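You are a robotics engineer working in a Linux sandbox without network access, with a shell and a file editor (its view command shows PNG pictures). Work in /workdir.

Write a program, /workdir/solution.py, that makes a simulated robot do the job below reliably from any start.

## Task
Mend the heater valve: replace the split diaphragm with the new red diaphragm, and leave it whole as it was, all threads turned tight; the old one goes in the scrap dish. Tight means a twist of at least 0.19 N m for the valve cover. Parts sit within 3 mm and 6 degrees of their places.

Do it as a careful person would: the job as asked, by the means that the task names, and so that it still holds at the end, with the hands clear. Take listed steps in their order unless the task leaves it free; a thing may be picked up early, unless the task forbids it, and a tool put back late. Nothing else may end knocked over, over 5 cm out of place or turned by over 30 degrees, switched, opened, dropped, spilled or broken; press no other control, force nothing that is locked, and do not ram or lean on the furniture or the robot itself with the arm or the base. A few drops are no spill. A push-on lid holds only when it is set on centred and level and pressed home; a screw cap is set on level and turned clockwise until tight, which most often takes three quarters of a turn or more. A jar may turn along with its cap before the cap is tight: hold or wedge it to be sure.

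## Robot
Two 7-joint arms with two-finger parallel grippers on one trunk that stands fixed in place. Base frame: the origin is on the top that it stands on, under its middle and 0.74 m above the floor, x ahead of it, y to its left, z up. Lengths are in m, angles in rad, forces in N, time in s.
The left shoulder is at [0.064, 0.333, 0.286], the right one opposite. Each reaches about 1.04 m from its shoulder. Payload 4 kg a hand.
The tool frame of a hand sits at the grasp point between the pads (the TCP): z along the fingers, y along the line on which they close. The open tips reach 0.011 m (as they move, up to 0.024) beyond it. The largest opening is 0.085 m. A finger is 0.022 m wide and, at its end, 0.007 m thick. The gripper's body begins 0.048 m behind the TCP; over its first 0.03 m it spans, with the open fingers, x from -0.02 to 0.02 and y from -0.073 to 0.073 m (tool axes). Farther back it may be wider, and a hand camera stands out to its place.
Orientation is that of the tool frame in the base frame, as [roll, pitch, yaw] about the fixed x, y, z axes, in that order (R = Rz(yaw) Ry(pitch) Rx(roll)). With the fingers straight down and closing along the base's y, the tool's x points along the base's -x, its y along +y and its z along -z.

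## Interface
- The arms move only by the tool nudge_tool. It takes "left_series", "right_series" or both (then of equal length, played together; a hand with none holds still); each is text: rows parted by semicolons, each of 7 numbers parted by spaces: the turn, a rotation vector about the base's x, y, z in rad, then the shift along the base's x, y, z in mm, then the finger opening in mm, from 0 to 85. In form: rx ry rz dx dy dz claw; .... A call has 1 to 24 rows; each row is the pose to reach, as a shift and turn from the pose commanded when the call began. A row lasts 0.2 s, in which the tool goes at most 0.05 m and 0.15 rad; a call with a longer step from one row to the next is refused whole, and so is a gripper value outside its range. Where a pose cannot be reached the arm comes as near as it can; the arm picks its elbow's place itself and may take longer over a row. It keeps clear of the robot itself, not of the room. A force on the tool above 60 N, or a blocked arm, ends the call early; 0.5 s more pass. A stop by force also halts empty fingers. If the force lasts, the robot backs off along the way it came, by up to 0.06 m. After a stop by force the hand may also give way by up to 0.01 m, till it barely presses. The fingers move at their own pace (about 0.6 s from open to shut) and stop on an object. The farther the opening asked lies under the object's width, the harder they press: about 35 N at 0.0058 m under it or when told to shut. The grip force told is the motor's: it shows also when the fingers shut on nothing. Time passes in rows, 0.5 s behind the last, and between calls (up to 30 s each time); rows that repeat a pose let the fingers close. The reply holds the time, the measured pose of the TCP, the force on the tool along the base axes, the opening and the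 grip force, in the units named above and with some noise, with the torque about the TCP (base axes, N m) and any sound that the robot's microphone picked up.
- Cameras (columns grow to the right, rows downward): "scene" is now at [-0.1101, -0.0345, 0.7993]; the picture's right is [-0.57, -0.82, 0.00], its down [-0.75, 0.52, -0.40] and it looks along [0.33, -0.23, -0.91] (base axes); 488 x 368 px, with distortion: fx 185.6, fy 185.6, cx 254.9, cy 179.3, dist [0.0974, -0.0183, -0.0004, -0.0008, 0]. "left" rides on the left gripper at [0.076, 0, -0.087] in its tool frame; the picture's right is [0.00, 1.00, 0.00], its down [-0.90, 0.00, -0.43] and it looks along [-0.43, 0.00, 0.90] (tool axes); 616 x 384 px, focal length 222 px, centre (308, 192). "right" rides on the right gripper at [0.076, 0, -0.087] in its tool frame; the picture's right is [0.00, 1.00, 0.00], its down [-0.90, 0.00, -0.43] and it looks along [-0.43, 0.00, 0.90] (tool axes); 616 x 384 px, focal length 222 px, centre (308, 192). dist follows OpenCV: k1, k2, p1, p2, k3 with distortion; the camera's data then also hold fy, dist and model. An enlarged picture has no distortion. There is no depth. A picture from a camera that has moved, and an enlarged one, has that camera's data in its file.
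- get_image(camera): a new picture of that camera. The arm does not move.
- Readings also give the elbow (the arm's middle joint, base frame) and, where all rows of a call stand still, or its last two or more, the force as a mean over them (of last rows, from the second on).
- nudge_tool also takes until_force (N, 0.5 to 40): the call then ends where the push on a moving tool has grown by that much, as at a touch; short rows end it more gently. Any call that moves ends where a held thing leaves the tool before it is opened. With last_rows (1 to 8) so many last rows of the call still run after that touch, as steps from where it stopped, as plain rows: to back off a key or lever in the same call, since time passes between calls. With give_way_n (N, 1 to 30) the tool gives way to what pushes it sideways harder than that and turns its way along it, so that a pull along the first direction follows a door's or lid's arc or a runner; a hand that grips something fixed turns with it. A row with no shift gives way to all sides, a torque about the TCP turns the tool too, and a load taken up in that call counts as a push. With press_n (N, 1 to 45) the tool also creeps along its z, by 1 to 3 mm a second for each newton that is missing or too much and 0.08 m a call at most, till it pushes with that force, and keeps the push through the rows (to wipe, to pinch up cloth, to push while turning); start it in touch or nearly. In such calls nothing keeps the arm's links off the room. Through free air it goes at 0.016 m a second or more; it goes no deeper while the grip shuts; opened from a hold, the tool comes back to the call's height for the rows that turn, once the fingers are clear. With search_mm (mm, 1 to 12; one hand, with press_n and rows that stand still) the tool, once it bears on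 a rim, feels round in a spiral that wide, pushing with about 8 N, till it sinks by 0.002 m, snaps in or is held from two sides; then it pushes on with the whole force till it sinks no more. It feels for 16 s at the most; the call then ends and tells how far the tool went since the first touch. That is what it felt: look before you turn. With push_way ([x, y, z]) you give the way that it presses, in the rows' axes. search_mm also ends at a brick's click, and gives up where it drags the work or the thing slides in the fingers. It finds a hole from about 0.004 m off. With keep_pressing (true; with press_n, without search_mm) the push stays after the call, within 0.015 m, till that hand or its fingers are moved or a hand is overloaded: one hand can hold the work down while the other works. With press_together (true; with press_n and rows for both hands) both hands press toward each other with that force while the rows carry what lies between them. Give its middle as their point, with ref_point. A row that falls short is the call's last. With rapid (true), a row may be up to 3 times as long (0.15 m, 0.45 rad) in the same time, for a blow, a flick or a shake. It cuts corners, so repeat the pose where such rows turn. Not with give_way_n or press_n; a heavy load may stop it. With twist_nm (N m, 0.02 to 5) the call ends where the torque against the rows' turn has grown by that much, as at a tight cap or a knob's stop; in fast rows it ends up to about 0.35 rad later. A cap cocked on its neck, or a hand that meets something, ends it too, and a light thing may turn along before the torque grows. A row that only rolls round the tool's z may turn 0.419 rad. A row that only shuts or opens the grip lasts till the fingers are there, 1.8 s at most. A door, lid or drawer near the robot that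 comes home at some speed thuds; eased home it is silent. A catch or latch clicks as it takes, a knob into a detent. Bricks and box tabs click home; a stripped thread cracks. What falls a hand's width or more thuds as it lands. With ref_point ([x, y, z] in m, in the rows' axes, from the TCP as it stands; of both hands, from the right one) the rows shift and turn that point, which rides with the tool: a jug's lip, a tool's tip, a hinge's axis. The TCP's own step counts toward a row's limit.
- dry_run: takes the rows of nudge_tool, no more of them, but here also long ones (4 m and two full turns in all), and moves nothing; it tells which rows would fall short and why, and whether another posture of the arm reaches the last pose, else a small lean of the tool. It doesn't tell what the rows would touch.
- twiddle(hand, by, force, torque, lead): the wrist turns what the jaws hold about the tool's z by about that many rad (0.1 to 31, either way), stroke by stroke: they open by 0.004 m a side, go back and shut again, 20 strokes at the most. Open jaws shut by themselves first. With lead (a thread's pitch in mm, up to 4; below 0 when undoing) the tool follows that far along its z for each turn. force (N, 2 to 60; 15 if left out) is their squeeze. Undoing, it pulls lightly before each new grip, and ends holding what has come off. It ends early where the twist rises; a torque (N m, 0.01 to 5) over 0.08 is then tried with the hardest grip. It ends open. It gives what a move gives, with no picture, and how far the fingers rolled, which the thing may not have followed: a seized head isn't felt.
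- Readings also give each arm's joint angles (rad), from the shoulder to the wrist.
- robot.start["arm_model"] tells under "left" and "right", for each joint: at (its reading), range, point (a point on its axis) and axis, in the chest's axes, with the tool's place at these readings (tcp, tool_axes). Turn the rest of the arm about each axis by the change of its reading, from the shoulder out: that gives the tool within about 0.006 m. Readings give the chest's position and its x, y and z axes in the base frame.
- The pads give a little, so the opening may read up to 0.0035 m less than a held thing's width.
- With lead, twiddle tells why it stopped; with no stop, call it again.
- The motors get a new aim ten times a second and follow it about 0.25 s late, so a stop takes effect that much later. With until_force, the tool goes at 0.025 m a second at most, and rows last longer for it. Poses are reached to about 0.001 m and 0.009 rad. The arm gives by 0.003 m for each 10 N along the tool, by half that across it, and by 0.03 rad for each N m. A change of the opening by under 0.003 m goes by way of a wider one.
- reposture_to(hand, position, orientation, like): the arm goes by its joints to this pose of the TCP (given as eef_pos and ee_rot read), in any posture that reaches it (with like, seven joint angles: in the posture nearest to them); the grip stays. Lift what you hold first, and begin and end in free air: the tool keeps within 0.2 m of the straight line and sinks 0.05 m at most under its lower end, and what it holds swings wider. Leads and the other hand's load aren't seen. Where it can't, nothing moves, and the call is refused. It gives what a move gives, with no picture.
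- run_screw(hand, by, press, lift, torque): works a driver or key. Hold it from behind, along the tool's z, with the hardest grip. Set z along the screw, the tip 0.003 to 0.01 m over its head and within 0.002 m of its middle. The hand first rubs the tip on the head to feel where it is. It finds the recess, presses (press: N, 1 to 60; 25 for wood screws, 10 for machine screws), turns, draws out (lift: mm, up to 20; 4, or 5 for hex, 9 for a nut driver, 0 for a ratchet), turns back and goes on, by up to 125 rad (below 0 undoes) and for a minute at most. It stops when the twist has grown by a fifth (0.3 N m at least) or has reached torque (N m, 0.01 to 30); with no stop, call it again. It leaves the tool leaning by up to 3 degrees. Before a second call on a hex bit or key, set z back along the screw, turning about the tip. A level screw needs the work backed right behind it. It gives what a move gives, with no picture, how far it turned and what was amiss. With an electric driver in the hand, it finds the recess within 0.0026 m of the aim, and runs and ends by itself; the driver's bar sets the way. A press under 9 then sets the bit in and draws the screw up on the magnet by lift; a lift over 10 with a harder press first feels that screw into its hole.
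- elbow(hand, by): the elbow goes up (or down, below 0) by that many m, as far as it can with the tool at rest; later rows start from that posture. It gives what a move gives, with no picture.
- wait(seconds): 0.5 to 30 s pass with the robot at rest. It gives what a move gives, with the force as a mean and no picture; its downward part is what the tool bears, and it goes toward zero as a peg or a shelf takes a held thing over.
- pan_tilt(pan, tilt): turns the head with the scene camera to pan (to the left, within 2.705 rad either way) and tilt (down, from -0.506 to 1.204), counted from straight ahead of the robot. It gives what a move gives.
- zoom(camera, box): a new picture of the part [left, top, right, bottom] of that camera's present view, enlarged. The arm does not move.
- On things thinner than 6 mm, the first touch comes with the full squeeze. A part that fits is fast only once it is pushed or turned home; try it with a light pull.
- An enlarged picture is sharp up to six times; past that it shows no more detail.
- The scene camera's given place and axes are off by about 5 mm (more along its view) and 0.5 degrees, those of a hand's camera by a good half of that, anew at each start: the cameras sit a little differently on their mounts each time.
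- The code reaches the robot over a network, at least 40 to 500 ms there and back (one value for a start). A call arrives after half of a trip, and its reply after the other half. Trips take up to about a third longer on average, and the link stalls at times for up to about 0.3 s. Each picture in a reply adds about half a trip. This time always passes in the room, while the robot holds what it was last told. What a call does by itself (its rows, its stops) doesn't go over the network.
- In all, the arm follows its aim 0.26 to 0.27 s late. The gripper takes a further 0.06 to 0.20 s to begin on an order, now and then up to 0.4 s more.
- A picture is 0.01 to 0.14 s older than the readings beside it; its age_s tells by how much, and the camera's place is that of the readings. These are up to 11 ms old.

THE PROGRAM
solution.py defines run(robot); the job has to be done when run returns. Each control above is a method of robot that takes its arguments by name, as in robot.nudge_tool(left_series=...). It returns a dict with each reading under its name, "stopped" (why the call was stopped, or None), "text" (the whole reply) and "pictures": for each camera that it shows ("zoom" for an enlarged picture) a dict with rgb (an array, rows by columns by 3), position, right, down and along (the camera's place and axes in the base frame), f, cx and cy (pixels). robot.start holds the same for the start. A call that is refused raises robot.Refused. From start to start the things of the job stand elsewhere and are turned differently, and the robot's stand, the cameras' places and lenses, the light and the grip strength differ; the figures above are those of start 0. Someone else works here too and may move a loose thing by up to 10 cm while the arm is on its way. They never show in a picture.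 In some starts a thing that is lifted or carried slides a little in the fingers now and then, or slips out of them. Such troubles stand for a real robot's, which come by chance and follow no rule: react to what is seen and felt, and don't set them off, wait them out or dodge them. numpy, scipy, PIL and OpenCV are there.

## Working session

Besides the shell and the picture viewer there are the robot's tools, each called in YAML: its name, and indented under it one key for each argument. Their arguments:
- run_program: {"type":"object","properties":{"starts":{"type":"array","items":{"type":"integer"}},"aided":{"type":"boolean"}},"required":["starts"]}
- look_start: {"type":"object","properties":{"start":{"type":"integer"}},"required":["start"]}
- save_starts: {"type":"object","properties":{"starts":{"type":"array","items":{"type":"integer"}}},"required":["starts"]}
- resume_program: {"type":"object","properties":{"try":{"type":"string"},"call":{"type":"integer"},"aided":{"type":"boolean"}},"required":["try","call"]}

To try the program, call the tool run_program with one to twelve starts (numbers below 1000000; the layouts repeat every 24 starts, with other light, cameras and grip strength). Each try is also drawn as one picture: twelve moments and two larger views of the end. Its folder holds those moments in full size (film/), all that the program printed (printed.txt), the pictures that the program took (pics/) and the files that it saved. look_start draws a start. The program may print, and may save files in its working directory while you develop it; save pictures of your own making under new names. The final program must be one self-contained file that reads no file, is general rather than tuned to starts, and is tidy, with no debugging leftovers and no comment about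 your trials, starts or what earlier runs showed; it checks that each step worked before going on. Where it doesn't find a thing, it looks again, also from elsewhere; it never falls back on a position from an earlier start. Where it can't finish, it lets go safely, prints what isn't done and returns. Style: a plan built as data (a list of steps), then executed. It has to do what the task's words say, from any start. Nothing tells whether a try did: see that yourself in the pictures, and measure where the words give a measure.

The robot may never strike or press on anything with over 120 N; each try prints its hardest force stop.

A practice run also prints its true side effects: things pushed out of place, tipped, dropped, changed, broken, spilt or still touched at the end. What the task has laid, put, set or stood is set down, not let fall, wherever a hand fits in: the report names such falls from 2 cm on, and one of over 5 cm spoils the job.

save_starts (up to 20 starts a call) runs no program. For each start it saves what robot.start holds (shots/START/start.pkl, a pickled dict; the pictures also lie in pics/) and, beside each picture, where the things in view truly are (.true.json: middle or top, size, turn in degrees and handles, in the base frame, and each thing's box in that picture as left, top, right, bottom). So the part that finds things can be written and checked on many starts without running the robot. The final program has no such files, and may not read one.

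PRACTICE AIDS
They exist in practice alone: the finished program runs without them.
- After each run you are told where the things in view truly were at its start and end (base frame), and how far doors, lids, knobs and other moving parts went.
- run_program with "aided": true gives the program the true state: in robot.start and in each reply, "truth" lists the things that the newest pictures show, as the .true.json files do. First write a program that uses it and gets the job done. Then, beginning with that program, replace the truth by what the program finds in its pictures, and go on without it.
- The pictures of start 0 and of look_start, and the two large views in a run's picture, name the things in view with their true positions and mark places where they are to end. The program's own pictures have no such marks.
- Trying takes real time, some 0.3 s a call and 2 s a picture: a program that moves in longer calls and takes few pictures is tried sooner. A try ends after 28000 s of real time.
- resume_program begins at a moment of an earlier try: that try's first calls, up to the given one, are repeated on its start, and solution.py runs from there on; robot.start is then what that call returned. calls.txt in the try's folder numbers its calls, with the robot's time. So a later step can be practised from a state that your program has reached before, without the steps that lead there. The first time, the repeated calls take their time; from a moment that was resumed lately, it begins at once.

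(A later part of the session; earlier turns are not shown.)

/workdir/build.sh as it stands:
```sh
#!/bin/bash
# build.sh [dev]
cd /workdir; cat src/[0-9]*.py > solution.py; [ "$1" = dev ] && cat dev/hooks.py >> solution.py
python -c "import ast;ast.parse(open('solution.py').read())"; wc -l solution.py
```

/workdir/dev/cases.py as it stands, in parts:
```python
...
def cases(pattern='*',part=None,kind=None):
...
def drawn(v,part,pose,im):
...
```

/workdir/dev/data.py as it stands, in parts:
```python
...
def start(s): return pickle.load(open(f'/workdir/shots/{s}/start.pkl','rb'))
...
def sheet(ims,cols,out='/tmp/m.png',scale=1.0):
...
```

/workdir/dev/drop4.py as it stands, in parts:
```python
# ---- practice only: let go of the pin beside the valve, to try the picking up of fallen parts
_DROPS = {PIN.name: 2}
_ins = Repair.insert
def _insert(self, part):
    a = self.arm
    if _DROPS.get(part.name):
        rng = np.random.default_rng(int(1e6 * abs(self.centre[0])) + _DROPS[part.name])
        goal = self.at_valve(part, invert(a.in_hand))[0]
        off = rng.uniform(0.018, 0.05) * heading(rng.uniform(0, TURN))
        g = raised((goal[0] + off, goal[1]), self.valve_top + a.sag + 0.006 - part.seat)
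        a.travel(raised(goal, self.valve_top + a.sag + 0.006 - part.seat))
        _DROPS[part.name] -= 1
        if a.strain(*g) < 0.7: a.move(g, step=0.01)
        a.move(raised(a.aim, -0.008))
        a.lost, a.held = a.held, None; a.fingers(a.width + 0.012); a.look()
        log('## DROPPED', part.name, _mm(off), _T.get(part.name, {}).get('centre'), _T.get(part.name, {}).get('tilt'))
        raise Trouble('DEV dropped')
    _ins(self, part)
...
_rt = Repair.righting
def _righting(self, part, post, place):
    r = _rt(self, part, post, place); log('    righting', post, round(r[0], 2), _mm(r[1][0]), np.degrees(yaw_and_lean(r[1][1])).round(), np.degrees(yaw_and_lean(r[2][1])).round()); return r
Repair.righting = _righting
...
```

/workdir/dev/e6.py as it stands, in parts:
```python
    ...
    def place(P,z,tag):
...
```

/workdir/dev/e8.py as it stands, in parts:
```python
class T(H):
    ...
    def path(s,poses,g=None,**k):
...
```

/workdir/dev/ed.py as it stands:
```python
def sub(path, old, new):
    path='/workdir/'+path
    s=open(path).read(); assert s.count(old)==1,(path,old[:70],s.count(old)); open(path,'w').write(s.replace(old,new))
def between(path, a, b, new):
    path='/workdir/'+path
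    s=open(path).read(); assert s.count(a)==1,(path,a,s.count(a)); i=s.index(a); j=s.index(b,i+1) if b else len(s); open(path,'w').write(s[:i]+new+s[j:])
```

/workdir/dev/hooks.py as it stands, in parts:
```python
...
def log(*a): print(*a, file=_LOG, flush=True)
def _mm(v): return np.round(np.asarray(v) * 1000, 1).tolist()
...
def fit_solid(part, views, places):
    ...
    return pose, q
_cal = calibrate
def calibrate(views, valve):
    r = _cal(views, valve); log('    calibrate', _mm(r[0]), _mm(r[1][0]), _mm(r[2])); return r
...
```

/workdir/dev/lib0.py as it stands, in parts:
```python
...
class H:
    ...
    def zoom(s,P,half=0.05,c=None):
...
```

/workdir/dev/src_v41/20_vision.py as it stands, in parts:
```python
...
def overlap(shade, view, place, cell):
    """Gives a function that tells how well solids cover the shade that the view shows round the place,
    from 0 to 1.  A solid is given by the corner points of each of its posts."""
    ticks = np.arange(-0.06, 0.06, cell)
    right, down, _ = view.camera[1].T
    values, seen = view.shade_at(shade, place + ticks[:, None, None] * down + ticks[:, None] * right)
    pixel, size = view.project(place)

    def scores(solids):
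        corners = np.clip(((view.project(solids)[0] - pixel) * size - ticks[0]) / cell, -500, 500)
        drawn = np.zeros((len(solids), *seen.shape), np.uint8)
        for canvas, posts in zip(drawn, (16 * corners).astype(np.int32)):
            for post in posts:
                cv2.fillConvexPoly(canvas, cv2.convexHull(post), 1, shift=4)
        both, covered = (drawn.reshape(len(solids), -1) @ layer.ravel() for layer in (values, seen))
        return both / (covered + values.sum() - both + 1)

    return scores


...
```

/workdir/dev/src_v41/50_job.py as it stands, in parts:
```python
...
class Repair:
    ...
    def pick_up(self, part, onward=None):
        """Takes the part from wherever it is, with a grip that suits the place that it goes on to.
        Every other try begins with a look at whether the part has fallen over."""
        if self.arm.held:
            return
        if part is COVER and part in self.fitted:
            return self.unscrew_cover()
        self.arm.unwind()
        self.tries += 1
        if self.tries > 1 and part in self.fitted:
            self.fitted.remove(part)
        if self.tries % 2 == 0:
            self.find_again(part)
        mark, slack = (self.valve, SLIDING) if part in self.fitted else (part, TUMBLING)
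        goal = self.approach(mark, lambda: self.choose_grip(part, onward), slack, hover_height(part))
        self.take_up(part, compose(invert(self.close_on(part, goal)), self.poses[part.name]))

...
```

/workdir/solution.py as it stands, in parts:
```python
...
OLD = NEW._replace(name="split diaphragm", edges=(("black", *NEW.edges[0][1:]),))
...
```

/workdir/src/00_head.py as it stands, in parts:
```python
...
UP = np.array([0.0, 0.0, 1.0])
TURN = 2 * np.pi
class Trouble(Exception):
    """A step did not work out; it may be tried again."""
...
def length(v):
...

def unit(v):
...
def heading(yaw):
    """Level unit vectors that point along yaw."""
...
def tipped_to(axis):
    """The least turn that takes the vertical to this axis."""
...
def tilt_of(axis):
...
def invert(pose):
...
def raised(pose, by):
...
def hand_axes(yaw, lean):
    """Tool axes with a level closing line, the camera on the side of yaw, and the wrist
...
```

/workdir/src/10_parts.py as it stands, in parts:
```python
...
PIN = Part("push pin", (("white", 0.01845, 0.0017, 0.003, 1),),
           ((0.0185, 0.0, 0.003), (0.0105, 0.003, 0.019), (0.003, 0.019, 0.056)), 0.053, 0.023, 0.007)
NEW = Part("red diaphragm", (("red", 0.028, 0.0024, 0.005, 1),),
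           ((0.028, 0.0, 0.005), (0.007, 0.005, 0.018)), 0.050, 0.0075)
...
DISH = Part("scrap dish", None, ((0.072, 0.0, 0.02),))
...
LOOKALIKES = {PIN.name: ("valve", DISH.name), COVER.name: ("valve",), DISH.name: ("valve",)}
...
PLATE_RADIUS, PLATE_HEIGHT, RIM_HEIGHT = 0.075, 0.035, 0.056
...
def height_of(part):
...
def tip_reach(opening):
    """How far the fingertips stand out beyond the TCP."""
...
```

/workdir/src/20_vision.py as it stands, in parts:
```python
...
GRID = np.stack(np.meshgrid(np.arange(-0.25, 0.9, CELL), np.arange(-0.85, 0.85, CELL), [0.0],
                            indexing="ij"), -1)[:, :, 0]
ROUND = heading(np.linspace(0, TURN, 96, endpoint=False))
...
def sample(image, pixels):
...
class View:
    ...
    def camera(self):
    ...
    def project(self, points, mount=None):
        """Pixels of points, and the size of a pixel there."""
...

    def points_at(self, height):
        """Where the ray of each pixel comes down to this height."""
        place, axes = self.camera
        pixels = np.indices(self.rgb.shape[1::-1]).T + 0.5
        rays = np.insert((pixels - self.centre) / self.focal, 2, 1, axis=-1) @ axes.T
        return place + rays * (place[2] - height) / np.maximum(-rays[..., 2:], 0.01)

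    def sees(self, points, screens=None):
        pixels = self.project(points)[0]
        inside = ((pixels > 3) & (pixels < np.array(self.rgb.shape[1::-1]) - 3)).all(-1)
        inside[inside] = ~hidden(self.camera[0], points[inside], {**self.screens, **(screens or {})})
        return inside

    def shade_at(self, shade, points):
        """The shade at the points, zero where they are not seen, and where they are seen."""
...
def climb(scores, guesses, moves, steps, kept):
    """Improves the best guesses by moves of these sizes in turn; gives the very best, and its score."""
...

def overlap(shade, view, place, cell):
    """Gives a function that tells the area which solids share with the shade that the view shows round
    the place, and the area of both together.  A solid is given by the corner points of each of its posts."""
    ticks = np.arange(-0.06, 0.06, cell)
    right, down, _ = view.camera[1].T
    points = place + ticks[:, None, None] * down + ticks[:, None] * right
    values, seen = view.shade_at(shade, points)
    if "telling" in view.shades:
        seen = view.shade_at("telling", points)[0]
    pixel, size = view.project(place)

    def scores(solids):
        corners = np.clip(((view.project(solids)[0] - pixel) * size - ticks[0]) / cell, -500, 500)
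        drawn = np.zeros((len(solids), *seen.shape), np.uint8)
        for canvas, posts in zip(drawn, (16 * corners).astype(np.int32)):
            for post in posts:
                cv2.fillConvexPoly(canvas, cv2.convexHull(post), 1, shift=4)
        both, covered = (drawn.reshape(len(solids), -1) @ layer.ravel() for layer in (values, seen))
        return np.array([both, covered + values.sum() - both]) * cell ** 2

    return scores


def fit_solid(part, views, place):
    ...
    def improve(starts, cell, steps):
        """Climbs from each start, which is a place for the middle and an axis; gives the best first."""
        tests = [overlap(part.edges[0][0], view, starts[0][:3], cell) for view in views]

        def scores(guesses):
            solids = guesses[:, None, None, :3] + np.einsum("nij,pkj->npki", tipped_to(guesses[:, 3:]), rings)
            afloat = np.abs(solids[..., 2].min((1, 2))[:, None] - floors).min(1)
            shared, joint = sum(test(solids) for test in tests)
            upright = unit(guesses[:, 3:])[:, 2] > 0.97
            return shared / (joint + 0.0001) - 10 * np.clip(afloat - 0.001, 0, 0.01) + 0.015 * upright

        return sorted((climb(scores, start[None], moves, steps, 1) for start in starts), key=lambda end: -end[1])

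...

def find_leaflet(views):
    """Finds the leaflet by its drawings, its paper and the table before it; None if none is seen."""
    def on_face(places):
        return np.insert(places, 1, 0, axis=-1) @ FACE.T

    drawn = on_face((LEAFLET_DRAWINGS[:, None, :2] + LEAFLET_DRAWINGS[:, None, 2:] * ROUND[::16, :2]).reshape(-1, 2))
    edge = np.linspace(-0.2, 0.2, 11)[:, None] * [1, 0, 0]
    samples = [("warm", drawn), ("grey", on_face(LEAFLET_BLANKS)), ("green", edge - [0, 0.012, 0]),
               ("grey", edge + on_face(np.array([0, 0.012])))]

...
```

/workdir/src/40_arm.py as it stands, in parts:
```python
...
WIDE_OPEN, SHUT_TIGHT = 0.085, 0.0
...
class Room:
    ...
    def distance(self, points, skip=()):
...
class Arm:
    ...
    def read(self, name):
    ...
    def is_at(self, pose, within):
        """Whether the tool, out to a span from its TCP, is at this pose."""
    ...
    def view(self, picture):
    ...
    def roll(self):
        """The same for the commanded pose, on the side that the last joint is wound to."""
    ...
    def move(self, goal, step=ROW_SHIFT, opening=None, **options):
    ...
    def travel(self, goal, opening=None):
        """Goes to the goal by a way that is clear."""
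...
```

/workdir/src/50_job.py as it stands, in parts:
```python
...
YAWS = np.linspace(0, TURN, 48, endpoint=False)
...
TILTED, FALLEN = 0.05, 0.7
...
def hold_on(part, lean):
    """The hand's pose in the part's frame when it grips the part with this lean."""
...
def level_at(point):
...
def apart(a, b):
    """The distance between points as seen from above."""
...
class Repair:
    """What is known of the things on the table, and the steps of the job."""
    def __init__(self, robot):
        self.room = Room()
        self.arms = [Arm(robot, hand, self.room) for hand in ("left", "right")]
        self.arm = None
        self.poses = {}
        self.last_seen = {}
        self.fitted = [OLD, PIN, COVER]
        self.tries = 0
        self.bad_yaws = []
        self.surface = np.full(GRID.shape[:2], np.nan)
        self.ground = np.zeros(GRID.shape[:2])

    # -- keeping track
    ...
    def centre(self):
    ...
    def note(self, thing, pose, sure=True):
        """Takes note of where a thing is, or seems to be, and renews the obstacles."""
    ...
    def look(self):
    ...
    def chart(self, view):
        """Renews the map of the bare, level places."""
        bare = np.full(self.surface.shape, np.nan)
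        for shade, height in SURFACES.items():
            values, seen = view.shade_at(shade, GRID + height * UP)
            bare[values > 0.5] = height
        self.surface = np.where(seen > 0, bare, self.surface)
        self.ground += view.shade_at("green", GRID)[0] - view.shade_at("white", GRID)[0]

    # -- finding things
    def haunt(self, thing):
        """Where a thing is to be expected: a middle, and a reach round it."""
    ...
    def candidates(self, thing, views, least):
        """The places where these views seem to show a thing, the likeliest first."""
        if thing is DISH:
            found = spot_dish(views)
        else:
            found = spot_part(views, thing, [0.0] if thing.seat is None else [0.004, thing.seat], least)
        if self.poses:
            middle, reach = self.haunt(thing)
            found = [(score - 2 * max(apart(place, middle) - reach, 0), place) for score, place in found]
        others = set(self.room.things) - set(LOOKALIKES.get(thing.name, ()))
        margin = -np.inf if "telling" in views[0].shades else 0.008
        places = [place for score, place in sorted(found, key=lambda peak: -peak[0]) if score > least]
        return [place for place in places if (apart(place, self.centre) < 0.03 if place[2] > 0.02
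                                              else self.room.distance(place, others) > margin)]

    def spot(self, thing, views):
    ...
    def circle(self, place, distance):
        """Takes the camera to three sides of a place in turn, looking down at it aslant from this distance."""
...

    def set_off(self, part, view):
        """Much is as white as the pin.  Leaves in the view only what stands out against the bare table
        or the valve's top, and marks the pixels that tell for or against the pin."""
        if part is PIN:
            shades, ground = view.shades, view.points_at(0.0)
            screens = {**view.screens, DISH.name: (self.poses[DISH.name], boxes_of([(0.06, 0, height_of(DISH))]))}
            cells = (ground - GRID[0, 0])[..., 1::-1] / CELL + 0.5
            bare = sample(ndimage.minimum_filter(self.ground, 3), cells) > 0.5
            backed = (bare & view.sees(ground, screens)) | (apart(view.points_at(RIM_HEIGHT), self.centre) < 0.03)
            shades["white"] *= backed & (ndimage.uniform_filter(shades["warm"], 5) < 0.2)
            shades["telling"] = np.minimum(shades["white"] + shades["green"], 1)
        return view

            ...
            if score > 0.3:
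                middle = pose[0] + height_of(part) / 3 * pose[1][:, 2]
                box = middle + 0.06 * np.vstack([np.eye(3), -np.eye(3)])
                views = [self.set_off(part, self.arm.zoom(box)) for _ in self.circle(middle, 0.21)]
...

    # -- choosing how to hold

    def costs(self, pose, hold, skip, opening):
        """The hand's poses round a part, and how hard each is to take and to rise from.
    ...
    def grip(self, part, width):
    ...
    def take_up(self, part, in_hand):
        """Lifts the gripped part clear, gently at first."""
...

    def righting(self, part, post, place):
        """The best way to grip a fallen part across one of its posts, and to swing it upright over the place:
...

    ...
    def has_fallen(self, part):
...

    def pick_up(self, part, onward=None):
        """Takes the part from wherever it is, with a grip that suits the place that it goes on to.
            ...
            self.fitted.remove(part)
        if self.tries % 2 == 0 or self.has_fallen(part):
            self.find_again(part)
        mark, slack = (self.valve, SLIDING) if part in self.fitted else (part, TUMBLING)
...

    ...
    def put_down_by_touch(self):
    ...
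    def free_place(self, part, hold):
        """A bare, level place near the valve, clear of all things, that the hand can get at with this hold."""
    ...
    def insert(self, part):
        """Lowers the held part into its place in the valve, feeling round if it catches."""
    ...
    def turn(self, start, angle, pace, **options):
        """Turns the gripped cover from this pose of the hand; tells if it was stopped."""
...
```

View /tmp/p1.png

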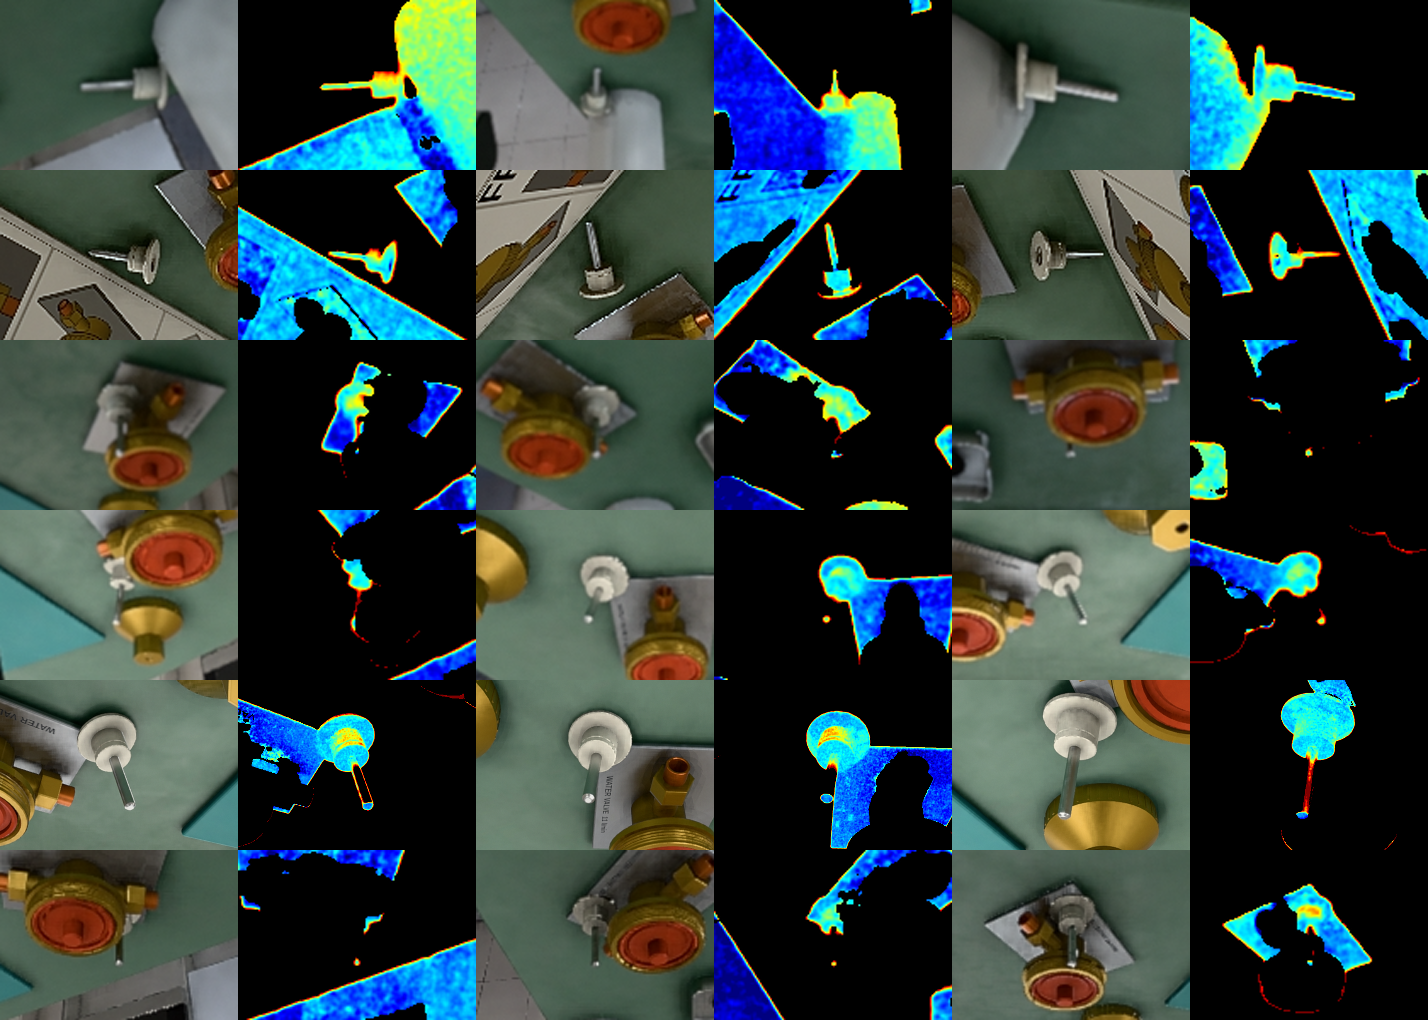

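```bash
cd /workdir && cat > dev/edge_proto.py <<'EOF'
def contours_of(part):
    """Points on the rims and flanks of a part, and the directions of the edges there, for an eye on the side of y."""
    points, ways = [], []
    for radius, bottom, top in part.posts:
        ring = heading(np.linspace(0, TURN, max(round(TURN * radius / 0.005), 4), endpoint=False))
        flanks = [[side * radius, 0, z] for side in (-1, 1) for z in np.arange(bottom + 0.004, top, 0.005)]
        points += [*(radius * ring + top * UP), *flanks]
        ways += [*np.cross(UP, ring), *[UP] * len(flanks)]
    return np.array(points), np.array(ways)


def edge_match(part, view, blur):
    points, ways = contours_of(part)
    down, right = (ndimage.gaussian_filter(view.shades["light"], 0.4*blur, order) for order in ((1, 0), (0, 1)))
    slope = (right + 1j * down) ** 2
    field = ndimage.gaussian_filter(slope / (np.abs(slope) + (EPS/blur) ** 2), SM*blur)

    def scores(guesses):
        axis = unit(guesses[:, 3:])
        side = unit(np.cross(view.camera[0] - guesses[:, :3], axis))
        axes = np.stack([side, np.cross(axis, side), axis], 1)
        pixels, ahead = (view.project(guesses[:, None, :3] + (points - MID*UP + step * ways) @ axes)[0] for step in (0, 0.0001))
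        way = unit(ahead - pixels) @ [1, -1j]
        return -(sample(field, pixels) * way ** 2).real.mean(1)
    return scores
MID=0.019; EPS=float(os.environ.get('EPS',0.02)); SM=float(os.environ.get('SM',0.7))

def find_pin(views, middle, reach, blur):
    places = GRID[apart(GRID, middle) < reach]
    white, green = (np.max([view.shade_at(shade, places + 0.014 * UP)[0] for view in views], 0) for shade in ("white", "green"))
    places = places[(white > 0.5)]
    rests = [[0, 0, MID+z, *UP] for z in (0,0.006)] + [[0, 0, 0.014, *(heading(yaw) - 0.35 * UP)] for yaw in np.arange(0, TURN, TURN / 32)]
    guesses = (np.pad(places, ((0, 0), (0, 3)))[:, None] + rests).reshape(-1, 6)
    tests = [edge_match(PIN, view, blur) for view in views]
    def scores(g):
        return np.concatenate([np.mean([test(g[k:k + 2000]) for test in tests], 0) for k in range(0, len(g), 2000)])
    moves = np.vstack([np.zeros(6), np.eye(6), -np.eye(6)]) * [1, 1, 1, 40, 40, 40]
    s=scores(guesses); out=[]
    for _ in range(3):
        top=np.argsort(-s)[:100]
        best, score = climb(scores, guesses[top], moves, np.repeat([0.002, 0.001], 5), 100)
        axes = tipped_to(best[3:]); out.append(((best[:3] - axes @ (MID*UP), axes), score))
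        s[apart(guesses[:,:3],best[:3])<0.04]=-1
    return out,len(guesses)
EOF
cat > /tmp/c7.py <<'EOF'
exec(open('/workdir/dev/cases.py').read()); exec(open('/workdir/dev/edge_proto.py').read())
import time
rows=[]
for c,J,part,views in cases(sys.argv[1],part=PIN.name):
    t0=time.time(); T=np.array(c['t']['centre']); far=c['kind']=='far'
    fits,n=find_pin(views,J.centre,0.2,1) if far else find_pin(views,T,0.03,4)
    s=''
    for pose,q in fits:
        mid=pose[0]+height_of(part)/2*pose[1][:,2]; s+=f' | s{q:.2f} e{1000*apart(mid,T):.0f} t{np.degrees(tilt_of(pose[1][:,2])):.0f}'
    print(f"{c['run']} {c['kind']} T{c['t']['tilt']} d{1000*apart(T,J.centre):.0f} n{n}{s} {time.time()-t0:.0f}s",flush=True)
    ims=[]; k=1 if far else 3.5; a,b=int(70*k),int(50*k)
    for v in views:
        p=v.project(fits[0][0][0])[0].astype(int).clip([a,b],[616-a,384-b]); im=drawn(v,part,fits[0][0],v.rgb.clip(0,255).astype(np.uint8))
        ims.append(cv2.resize(np.ascontiguousarray(im[p[1]-b:p[1]+b,p[0]-a:p[0]+a]),(224,160),interpolation=cv2.INTER_CUBIC))
    rows.append(np.hstack(ims))
sheet(rows,2,'/tmp/p1.png')
EOF
python3 /tmp/c7.py '*'
```

```text
044_start346 far T106 d166 n82144 | s0.45 e2 t106 | s0.31 e182 t107 | s0.28 e182 t112 2s
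044_start346 far T106 d166 n68238 | s0.33 e0 t108 | s0.25 e215 t126 | s0.22 e117 t111 2s
044_start355 far T107 d148 n28152 | s0.30 e230 t112 | s0.28 e206 t112 | s0.26 e48 t110 1s
044_start355 far T107 d148 n28662 | s0.30 e211 t112 | s0.30 e260 t114 | s0.25 e213 t113 1s
044_start358 far T107 d106 n51340 | s0.48 e3 t114 | s0.29 e193 t106 | s0.22 e264 t102 2s
044_start358 far T107 d106 n51000 | s0.45 e3 t115 | s0.27 e196 t102 | s0.24 e225 t130 2s
046_start346 far T0 d39 n79492 | s0.30 e137 t116 | s0.28 e164 t119 | s0.28 e166 t115 2s
046_start346 far T0 d39 n80206 | s0.32 e163 t120 | s0.30 e140 t116 | s0.25 e121 t106 2s
046_start353 far T14 d86 n59398 | s0.43 e1 t14 | s0.30 e248 t119 | s0.27 e290 t114 2s
046_start353 near T14 d86 n4012 | s0.59 e1 t14 | s0.19 e24 t111 | s0.19 e24 t111 1s
046_start353 near T14 d86 n4046 | s0.58 e1 t13 | s0.19 e24 t110 | s0.19 e24 t110 1s
046_start356 far T0 d47 n67116 | s0.32 e195 t118 | s0.30 e1 t2 | s0.23 e153 t105 2s
046_start356 far T0 d47 n67320 | s0.35 e190 t119 | s0.31 e1 t2 | s0.21 e151 t101 2s
```

View /tmp/p1.png

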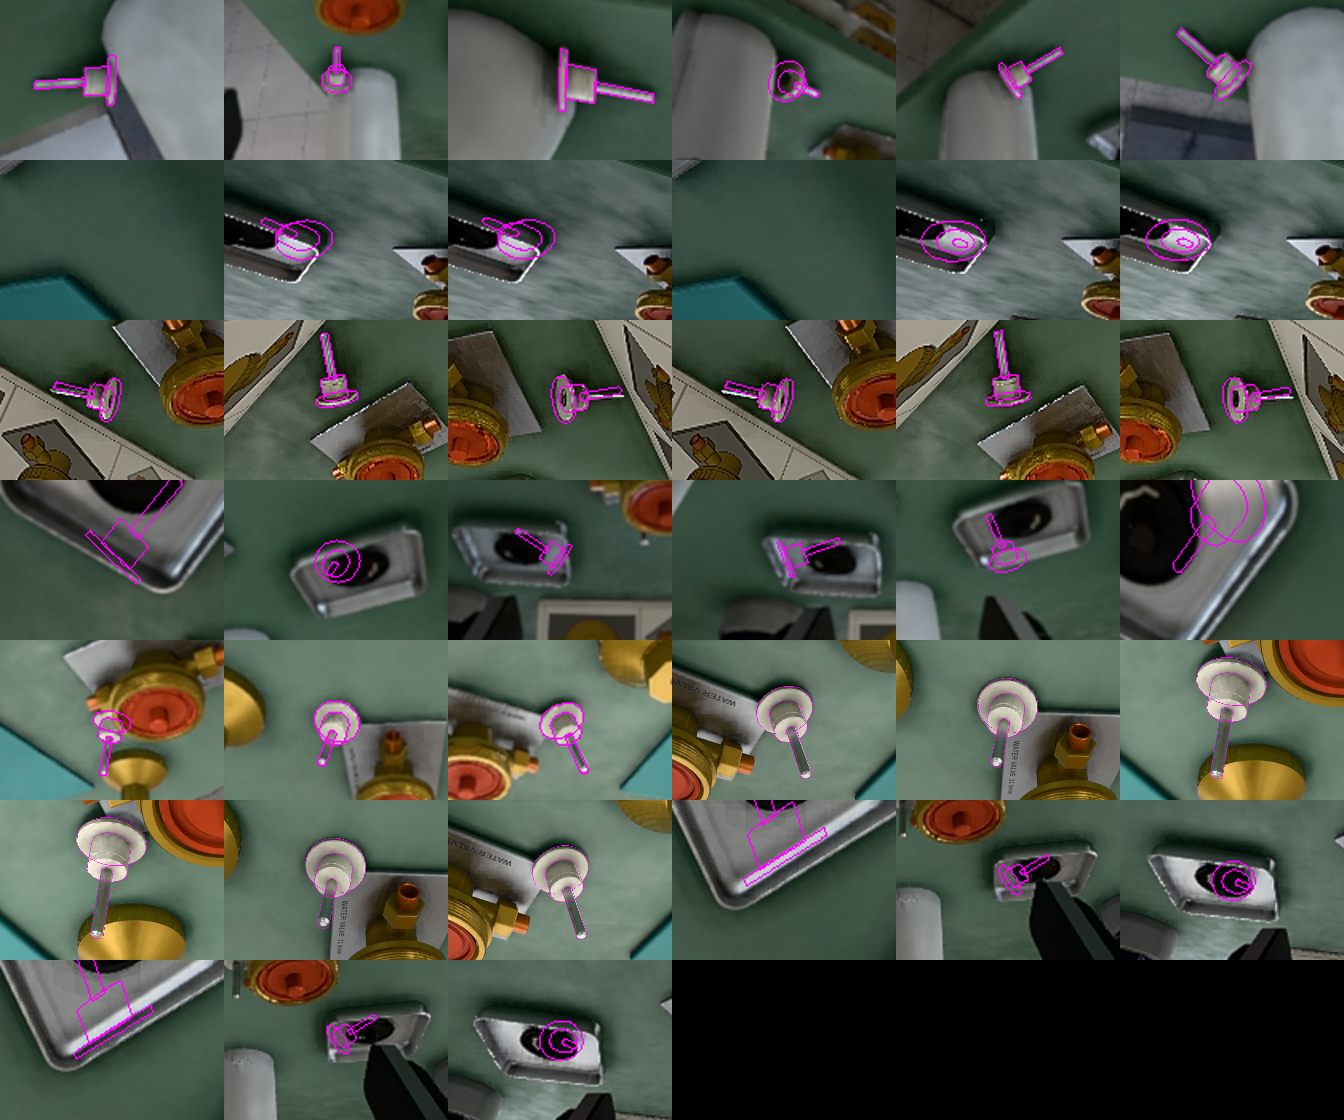

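```bash
cd /workdir && grep "solid" runs/043_start346/log.txt | head -8 | cut -c1-170; cp -r src dev/src_v47 && python3 - <<'EOF'
import sys,re; sys.path.insert(0,'/workdir/dev')
from ed import sub
def cut(path,a,b,new):
    s=open(path).read(); i=s.index(a); j=s.index(b,i); open(path,'w').write(s[:i]+new+s[j:])
cut('src/20_vision.py','    def points_at(self, height):','    def sees(self, points','')
sub('src/20_vision.py','''    points = place + ticks[:, None, None] * down + ticks[:, None] * right
    values, seen = view.shade_at(shade, points)
    if "telling" in view.shades:
        seen = view.shade_at("telling", points)[0]
''','''    values, seen = view.shade_at(shade, place + ticks[:, None, None] * down + ticks[:, None] * right)
''')
sub('src/20_vision.py','''    moves = np.vstack([np.zeros(6), np.eye(6), -np.eye(6)]) * [1, 1, 1, 40, 40, 40]
    mat =''','''    mat =''')
sub('src/20_vision.py','''climb(scores, start[None], moves, steps, 1)''','''climb(scores, start[None], NUDGES, steps, 1)''')
sub('src/20_vision.py','''        """Climbs from each start, which is a place for the middle and an axis; gives the best first."""
''','''        """Climbs from each start; gives the best first."""
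''')
sub('src/20_vision.py','''def overlap(shade, view, place, cell):
''','''# A guess at how a fallen part lies is a place for its middle and a direction for its axis.  These moves vary it.
NUDGES = np.vstack([np.zeros(6), np.eye(6), -np.eye(6)]) * [1, 1, 1, 40, 40, 40]


def overlap(shade, view, place, cell):
''')
sub('src/20_vision.py','''def find_leaflet(views):
''','''def edge_match(part, middle, view, place):
    """Gives a function that tells, for guesses near the place, how well the view shows edges of any colour
    along the part's rims and flanks."""
    points, ways = [], []
    for radius, bottom, top in part.posts:
        ring = heading(np.linspace(0, TURN, round(TURN * radius / 0.005), endpoint=False))
        flanks = [[x, 0, z] for x in (-radius, radius) for z in np.arange(bottom + 0.004, top, 0.005)]
        points += [*(radius * ring + top * UP), *flanks]
        ways += [*np.cross(UP, ring), *[UP] * len(flanks)]
    dashes = np.array(points) - middle + np.multiply.outer([0, 0.0001], ways)
    blur = max(0.001 / view.project(place)[1].clip(0.0001), 0.7)
    down, right = (ndimage.gaussian_filter(view.shades["light"], 0.7 * blur, order) for order in ((1, 0), (0, 1)))
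    slope = (blur * (right + 1j * down)) ** 2
    grain = ndimage.gaussian_filter(slope / (np.abs(slope) + 0.02 ** 2), blur)

    def scores(guesses):
        axis = unit(guesses[:, 3:])
        side = unit(np.cross(view.camera[0] - guesses[:, :3], axis))
        axes = np.stack([side, np.cross(axis, side), axis], 1)
        starts, ends = view.project(guesses[:, None, :3] + dashes[:, None] @ axes)[0]
        along = -(sample(grain, starts) * (unit(ends - starts) @ [1, -1j]) ** 2).real
        return along.mean(1) * view.sees(guesses[:, :3])

    return scores


def find_pin(views, places):
    """Finds the pin, standing or lying at one of the places, by its edges, since much else is as pale as it is.
    Gives its pose and a score up to 1."""
    middle = 0.011 * UP
    rests = [[*(middle + floor * UP), *UP] for floor in (0.001, 0.007, RIM_HEIGHT)]
    rests += [[*(0.016 * UP), *(way - 0.35 * UP)] for way in ROUND[::3]]
    guesses = (np.pad(places, ((0, 0), (0, 3)))[:, None] + rests).reshape(-1, 6)
    white = np.max([view.shade_at("white", guesses[:, :3])[0] for view in views], 0)
    tests = [edge_match(PIN, middle, view, places.mean(0)) for view in views]

    def scores(guesses):
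        batches = np.array_split(guesses, len(guesses) // 2000 + 1)
        return np.concatenate([np.mean([test(batch) for test in tests], 0) for batch in batches])

    best, score = climb(scores, guesses[white >= white.max() / 2], NUDGES, np.repeat([0.002, 0.001], 5), 300)
    axes = tipped_to(best[3:])
    return (best[:3] - axes @ middle, axes), score


def find_leaflet(views):
''')
sub('src/50_job.py','''        self.ground = np.zeros(GRID.shape[:2])
''','')
sub('src/50_job.py','''        self.ground += view.shade_at("green", GRID)[0] - view.shade_at("white", GRID)[0]
''','')
sub('src/50_job.py','''        margin = -np.inf if "telling" in views[0].shades else 0.008
        places = [place for score, place in sorted(found, key=lambda peak: -peak[0]) if score > least]
        return [place for place in places if (apart(place, self.centre) < 0.03 if place[2] > 0.02
                                              else self.room.distance(place, others) > margin)]
''','''        places = [place for score, place in sorted(found, key=lambda peak: -peak[0]) if score > least]
        return [place for place in places
                if (apart(place, self.centre) < 0.03 if place[2] > 0.02 else self.room.distance(place, others) > 0.008)]
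''')
EOF
cat > /tmp/c7.py <<'EOF'
exec(open('/workdir/dev/cases.py').read())
import time
for c,J,part,views in cases(sys.argv[1],part=PIN.name):
    t0=time.time(); T=np.array(c['t']['centre']); far=c['kind']=='far'
    places=GRID[apart(GRID,J.centre if far else T)<(0.2 if far else 0.06)]
    places=places[apart(places,J.poses[DISH.name][0])>0.07]
    s=''
    for _ in range(3 if far else 2):
        pose,q=find_pin(views,places); places=places[apart(places,pose[0])>0.04]
        mid=pose[0]+height_of(part)/2*pose[1][:,2]; s+=f' | s{q:.2f} e{1000*apart(mid,T):.0f} t{np.degrees(tilt_of(pose[1][:,2])):.0f}'
    print(f"{c['run']} {c['kind']} T{c['t']['tilt']} d{1000*apart(T,J.centre):.0f} {s} {time.time()-t0:.0f}s",flush=True)
EOF
python3 /tmp/c7.py '*'
```

```text
    solid red diaphragm s0.62 at[291.2, 224.9, 25.3] axis[ 0.27 -0.9   0.34] tilt70 mid[293.6, 216.8, 28.3] T[0.295, 0.216, 0.029] 70 1s
    solid red diaphragm s0.65 at[293.4, 219.3, 27.7] axis[-0.23  0.92 -0.31] tilt108 mid[291.3, 227.6, 24.9] T[0.295, 0.216, 0.029] 70 1s
    solid red diaphragm s0.62 at[292.7, 220.7, 27.0] axis[-0.26  0.91 -0.33] tilt109 mid[290.4, 228.9, 24.0] T[0.295, 0.216, 0.029] 70 1s
    solid red diaphragm s0.65 at[293.3, 219.2, 27.7] axis[-0.23  0.92 -0.31] tilt108 mid[291.2, 227.5, 24.9] T[0.295, 0.216, 0.029] 70 1s
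    solid red diaphragm s0.62 at[291.9, 224.9, 25.1] axis[ 0.25 -0.9   0.34] tilt70 mid[294.2, 216.8, 28.2] T[0.295, 0.216, 0.029] 70 1s
    solid red diaphragm s0.65 at[293.3, 219.3, 27.6] axis[-0.23  0.92 -0.31] tilt108 mid[291.2, 227.6, 24.8] T[0.295, 0.216, 0.029] 70 1s
    solid red diaphragm s0.62 at[292.7, 220.8, 27.0] axis[-0.25  0.91 -0.34] tilt110 mid[290.4, 228.9, 24.0] T[0.295, 0.216, 0.029] 70 1s
    solid red diaphragm s0.64 at[293.4, 219.2, 27.7] axis[-0.23  0.92 -0.31] tilt108 mid[291.3, 227.5, 24.9] T[0.295, 0.216, 0.029] 70 1s
044_start346 far T106 d166  | s0.46 e1 t106 | s0.29 e162 t103 | s0.23 e283 t116 8s
044_start346 far T106 d166  | s0.35 e215 t124 | s0.32 e0 t109 | s0.25 e179 t117 7s
044_start355 far T107 d148  | s0.33 e111 t17 | s0.30 e229 t115 | s0.27 e193 t110 4s
044_start355 far T107 d148  | s0.34 e104 t16 | s0.31 e229 t115 | s0.31 e81 t18 4s
044_start358 far T107 d106  | s0.48 e4 t115 | s0.23 e29 t108 | s0.23 e237 t99 6s
044_start358 far T107 d106  | s0.45 e3 t115 | s0.25 e27 t110 | s0.22 e81 t105 6s
046_start346 far T0 d39  | s0.25 e117 t109 | s0.23 e18 t96 | s0.22 e191 t124 8s
046_start346 far T0 d39  | s0.27 e110 t109 | s0.23 e208 t126 | s0.22 e28 t107 9s
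046_start353 far T14 d86  | s0.45 e1 t13 | s0.21 e125 t124 | s0.21 e76 t117 6s
046_start353 near T14 d86  | s0.56 e1 t13 | s0.22 e76 t117 2s
046_start353 near T14 d86  | s0.56 e1 t14 | s0.23 e79 t111 2s
046_start356 far T0 d47  | s0.30 e1 t2 | s0.26 e169 t94 | s0.22 e71 t113 7s
046_start356 far T0 d47  | s0.31 e1 t2 | s0.26 e169 t96 | s0.22 e163 t115 8s
```

```bash
cd /workdir && cat >> dev/ed.py <<'EOF'
def cut(path,a,b,new):
    path='/workdir/'+path; s=open(path).read(); i=s.index(a); j=s.index(b,i); open(path,'w').write(s[:i]+new+s[j:])
EOF
python3 - <<'EOF'
import sys,re; sys.path.insert(0,'/workdir/dev')
from ed import sub,cut
cut('src/50_job.py','    def set_off(self, part, view):','    # -- choosing how to hold','''    def close_ups(self, place, reach):
        return [self.arm.zoom(place + reach * np.vstack([np.eye(3), -np.eye(3)])) for _ in self.circle(place, 0.21)]

    def seek_solid(self, part, views):
        """Looks from near where the views show the part's silhouette best."""
        fits = [fit_solid(part, views, place) for place in self.candidates(part, views, 0.12)[:5]]
        for pose, score in sorted(fits, key=lambda result: -result[1])[:2]:
            if score > 0.3:
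                middle = pose[0] + height_of(part) / 3 * pose[1][:, 2]
                pose, score = fit_solid(part, self.close_ups(middle, 0.06), middle - height_of(part) / 3 * UP)
            if score > (0.7 if part is not NEW and apart(pose[0], self.centre) < PLATE_RADIUS else 0.45):
                return pose
        return None

    def seek_pin(self, views, middle):
        """Looks from near where the views show the pin's edges best, and where it is hard to see from afar."""
        spots, places = [self.poses[name][0] for name in LOOKALIKES[PIN.name]], GRID[apart(GRID, middle) < 0.22]
        for rank in (0, 2):
            places = places[apart(places[:, None], np.array(spots)).min(1) > PLATE_RADIUS]
            spots.insert(rank, find_pin(views, places)[0][0] * [1, 1, 0])
        for spot in spots:
            views = self.close_ups(spot + 0.02 * UP, PLATE_RADIUS)
            pose, score = find_pin(views, GRID[apart(GRID, spot) <= PLATE_RADIUS])
            if score > 0.35:
                return pose
        return None

    def survey(self, part):
        """Looks from three sides for a part that may have fallen; gives its pose, or None."""
        middle = self.haunt(part)[0] * [1, 1, 0]
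        views = [self.look() for _ in self.circle(middle, 0.32)]
        return self.seek_pin(views, middle) if part is PIN else self.seek_solid(part, views)

''')
cut('src/50_job.py','    def righting(self, part, post, place):','    def pick_up(self, part, onward=None):','''    def outward(self, point, radius):
        """The least shift that takes a point, if it lies below the valve's rim, this far from the valve's axis."""
        offset = (point - self.centre) * [1, 1, 0]
        return unit(offset) * max(radius - length(offset), 0) * (point[2] < RIM_HEIGHT - 0.008)

    def righting(self, part, pose, post, place):
        """The best way to grip a fallen part across one of its posts, and to swing it upright over the place:
        its cost, the hand's pose for the grip, the hold at the end, and the width.  On edge, the part would roll."""
        arm, (radius, bottom, top), axis = self.arm, post, pose[1][:, 2]
        tilt, height = tilt_of(axis), (bottom + top) / 2
        opening, pad = min(2 * radius + 0.02, WIDE_OPEN), (tip_reach(2 * radius) - 0.008) * UP
        middle = pose[0] + height * axis
        middle += self.outward(middle, 0.048).clip(-0.008, 0.008)
        leans, choices = np.arange(-1.25, 0.8, 0.1), []
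        releases = [(max(height, 0.8 * radius) * UP - hand @ pad, hand) for hand in hand_axes(0.0, leans)]
        onward = np.array([self.costs(place, hold, [part.name], opening)[2].min() for hold in releases])
        for way, yaw in product((1, -1), [np.arctan2(axis[1], axis[0])] if 0.35 < tilt < np.pi - 0.15 else YAWS):
            hands = hand_axes(yaw + (way < 0) * np.pi, leans)
            points = middle - hands @ pad
            strain = arm.strain(np.stack([points, points + 0.04 * UP, points + 0.08 * UP]), hands, [part.name], opening)
            behind_rim = (bottom > 0) & (hands[:, :, 2] @ axis > 0.15)
            left = tilt + way * (leans - leans[:, None])
            cost = np.where(behind_rim, np.inf, strain.max(0))[:, None] + onward
            cost += np.abs(left - min(tilt, 0.2)) + 2 * (np.abs(left - 1.65) < 0.35)
            first, last = np.unravel_index(np.argmin(cost), cost.shape)
            choices.append((cost[first, last], (points[first], hands[first]), releases[last], 2 * radius))
        return min(choices, key=lambda choice: choice[0])

    def stand_up(self, part, pose):
        """Grips a fallen part, draws it from under the valve, swings it as near upright as the hand can, and sets it
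        down.  The pin can be taken by its rim or its stem; after a try in vain, the other gets its turn."""
        arm, place = self.arm, level_at(self.free_place(part, hold_on(part, 0.0)))
        posts = part.posts[::2] if part is PIN else part.posts[:1]
        ways = sorted((self.righting(part, pose, post, place) for post in posts), key=lambda way: way[0])
        _, goal, release, width = ways[-1 if self.tries == 4 else 0]
        arm.travel(raised(goal, 0.07), min(width + 0.02, WIDE_OPEN))
        if arm.move(goal, step=0.004, until_force=5):
            if not arm.is_at(goal, 0.008):
                raise Trouble(f"the fingers met something on the way to the fallen {part.name}")
            arm.move(raised(arm.aim, 0.002))
        self.grip(part, width)
        away = self.outward(pose[0], 0.04 + part.posts[0][0])
        arm.move((arm.aim[0] + away + 0.002 * UP, arm.aim[1]), step=0.002, until_force=5)
        self.take_up(part, invert(release))
        self.put_down_by_touch()

    def find_again(self, part):
        """Looks whether the part has fallen over or beside the valve, and stands it on a free place if so."""
        for _ in range(5):
            pose = self.survey(part)
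            if pose is None:
                return
            self.note(part, level_at(pose[0]))
            if tilt_of(pose[1][:, 2]) < FALLEN and not self.outward(pose[0], PLATE_RADIUS + 0.02).any():
                return
            self.stand_up(part, pose)
        raise Trouble(f"the {part.name} does not stay upright")

''')
sub('src/50_job.py','''        if self.tries % 2 == 0 or self.has_fallen(part):
''','''        if self.tries % 2 == 0:
''')
sub('dev/hooks.py','''_cal = calibrate
''','''_fp = find_pin
def find_pin(views, places):
    t0 = _time.process_time(); pose, q = _fp(views, places); t = _T.get(PIN.name, {}); mid = pose[0] + 0.028 * pose[1][:, 2]
    log(f'    solid {PIN.name} s{q:.2f} {"near" if len(places) < 1500 else "far"} tilt{np.degrees(tilt_of(pose[1][:,2])):.0f} mid{_mm(mid)} T{t.get("centre")} {t.get("tilt")} e{1000*apart(mid, np.array(t.get("centre", [0,0,0]))):.0f} {_time.process_time()-t0:.0f}s')
    return pose, q
_cal = calibrate
''')
sub('dev/drop4.py','''def _righting(self, part, post, place):
    r = _rt(self, part, post, place);''','''def _righting(self, part, pose, post, place):
    r = _rt(self, part, pose, post, place);''')
EOF
awk 'length>120' src/*.py
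```

```text
(no output)
```

```bash
cd /workdir && python3 - <<'EOF'
import sys,re; sys.path.insert(0,'/workdir/dev')
from ed import sub,cut
sub('src/50_job.py','''        """Looks whether the part has fallen over or beside the valve, and stands it on a free place if so."""
''','''        """Looks whether the part has fallen over, or the pin on to the valve's plate, and stands it on a free place."""
''')
sub('src/50_job.py','''            if tilt_of(pose[1][:, 2]) < FALLEN and not self.outward(pose[0], PLATE_RADIUS + 0.02).any():
''','''            on_plate = part is PIN and self.outward(pose[0], PLATE_RADIUS + 0.02).any()
            if tilt_of(pose[1][:, 2]) < FALLEN and not on_plate:
''')
sub('dev/drop4.py','_DROPS = {PIN.name: 2}','_DROPS = {PIN.name: 3}')
sub('dev/drop4.py','rng.uniform(0.018, 0.05)','rng.uniform(0.03, 0.07)')
EOF
cat >> dev/drop4.py <<'EOF'
def _maybe(f):
    def g(self, part):
        if int(1e4 * abs(self.first_x)) % 2: f(self, part)
    return g
def _mark(self): self.first_x = self.centre[0]
PLAN = PLAN[:5] + [('mark', _mark), (PLAN[5][0], _maybe(Repair.scrap), OLD), (PLAN[6][0], _maybe(Repair.fit_in), NEW), PLAN[7]]
EOF
./build.sh dev; cat dev/drop4.py >> solution.py; awk 'length>120' src/*.py; python3 -c "exec(open('solution.py').read())" && rm -f log.txt
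```

```text
1902 solution.py
```

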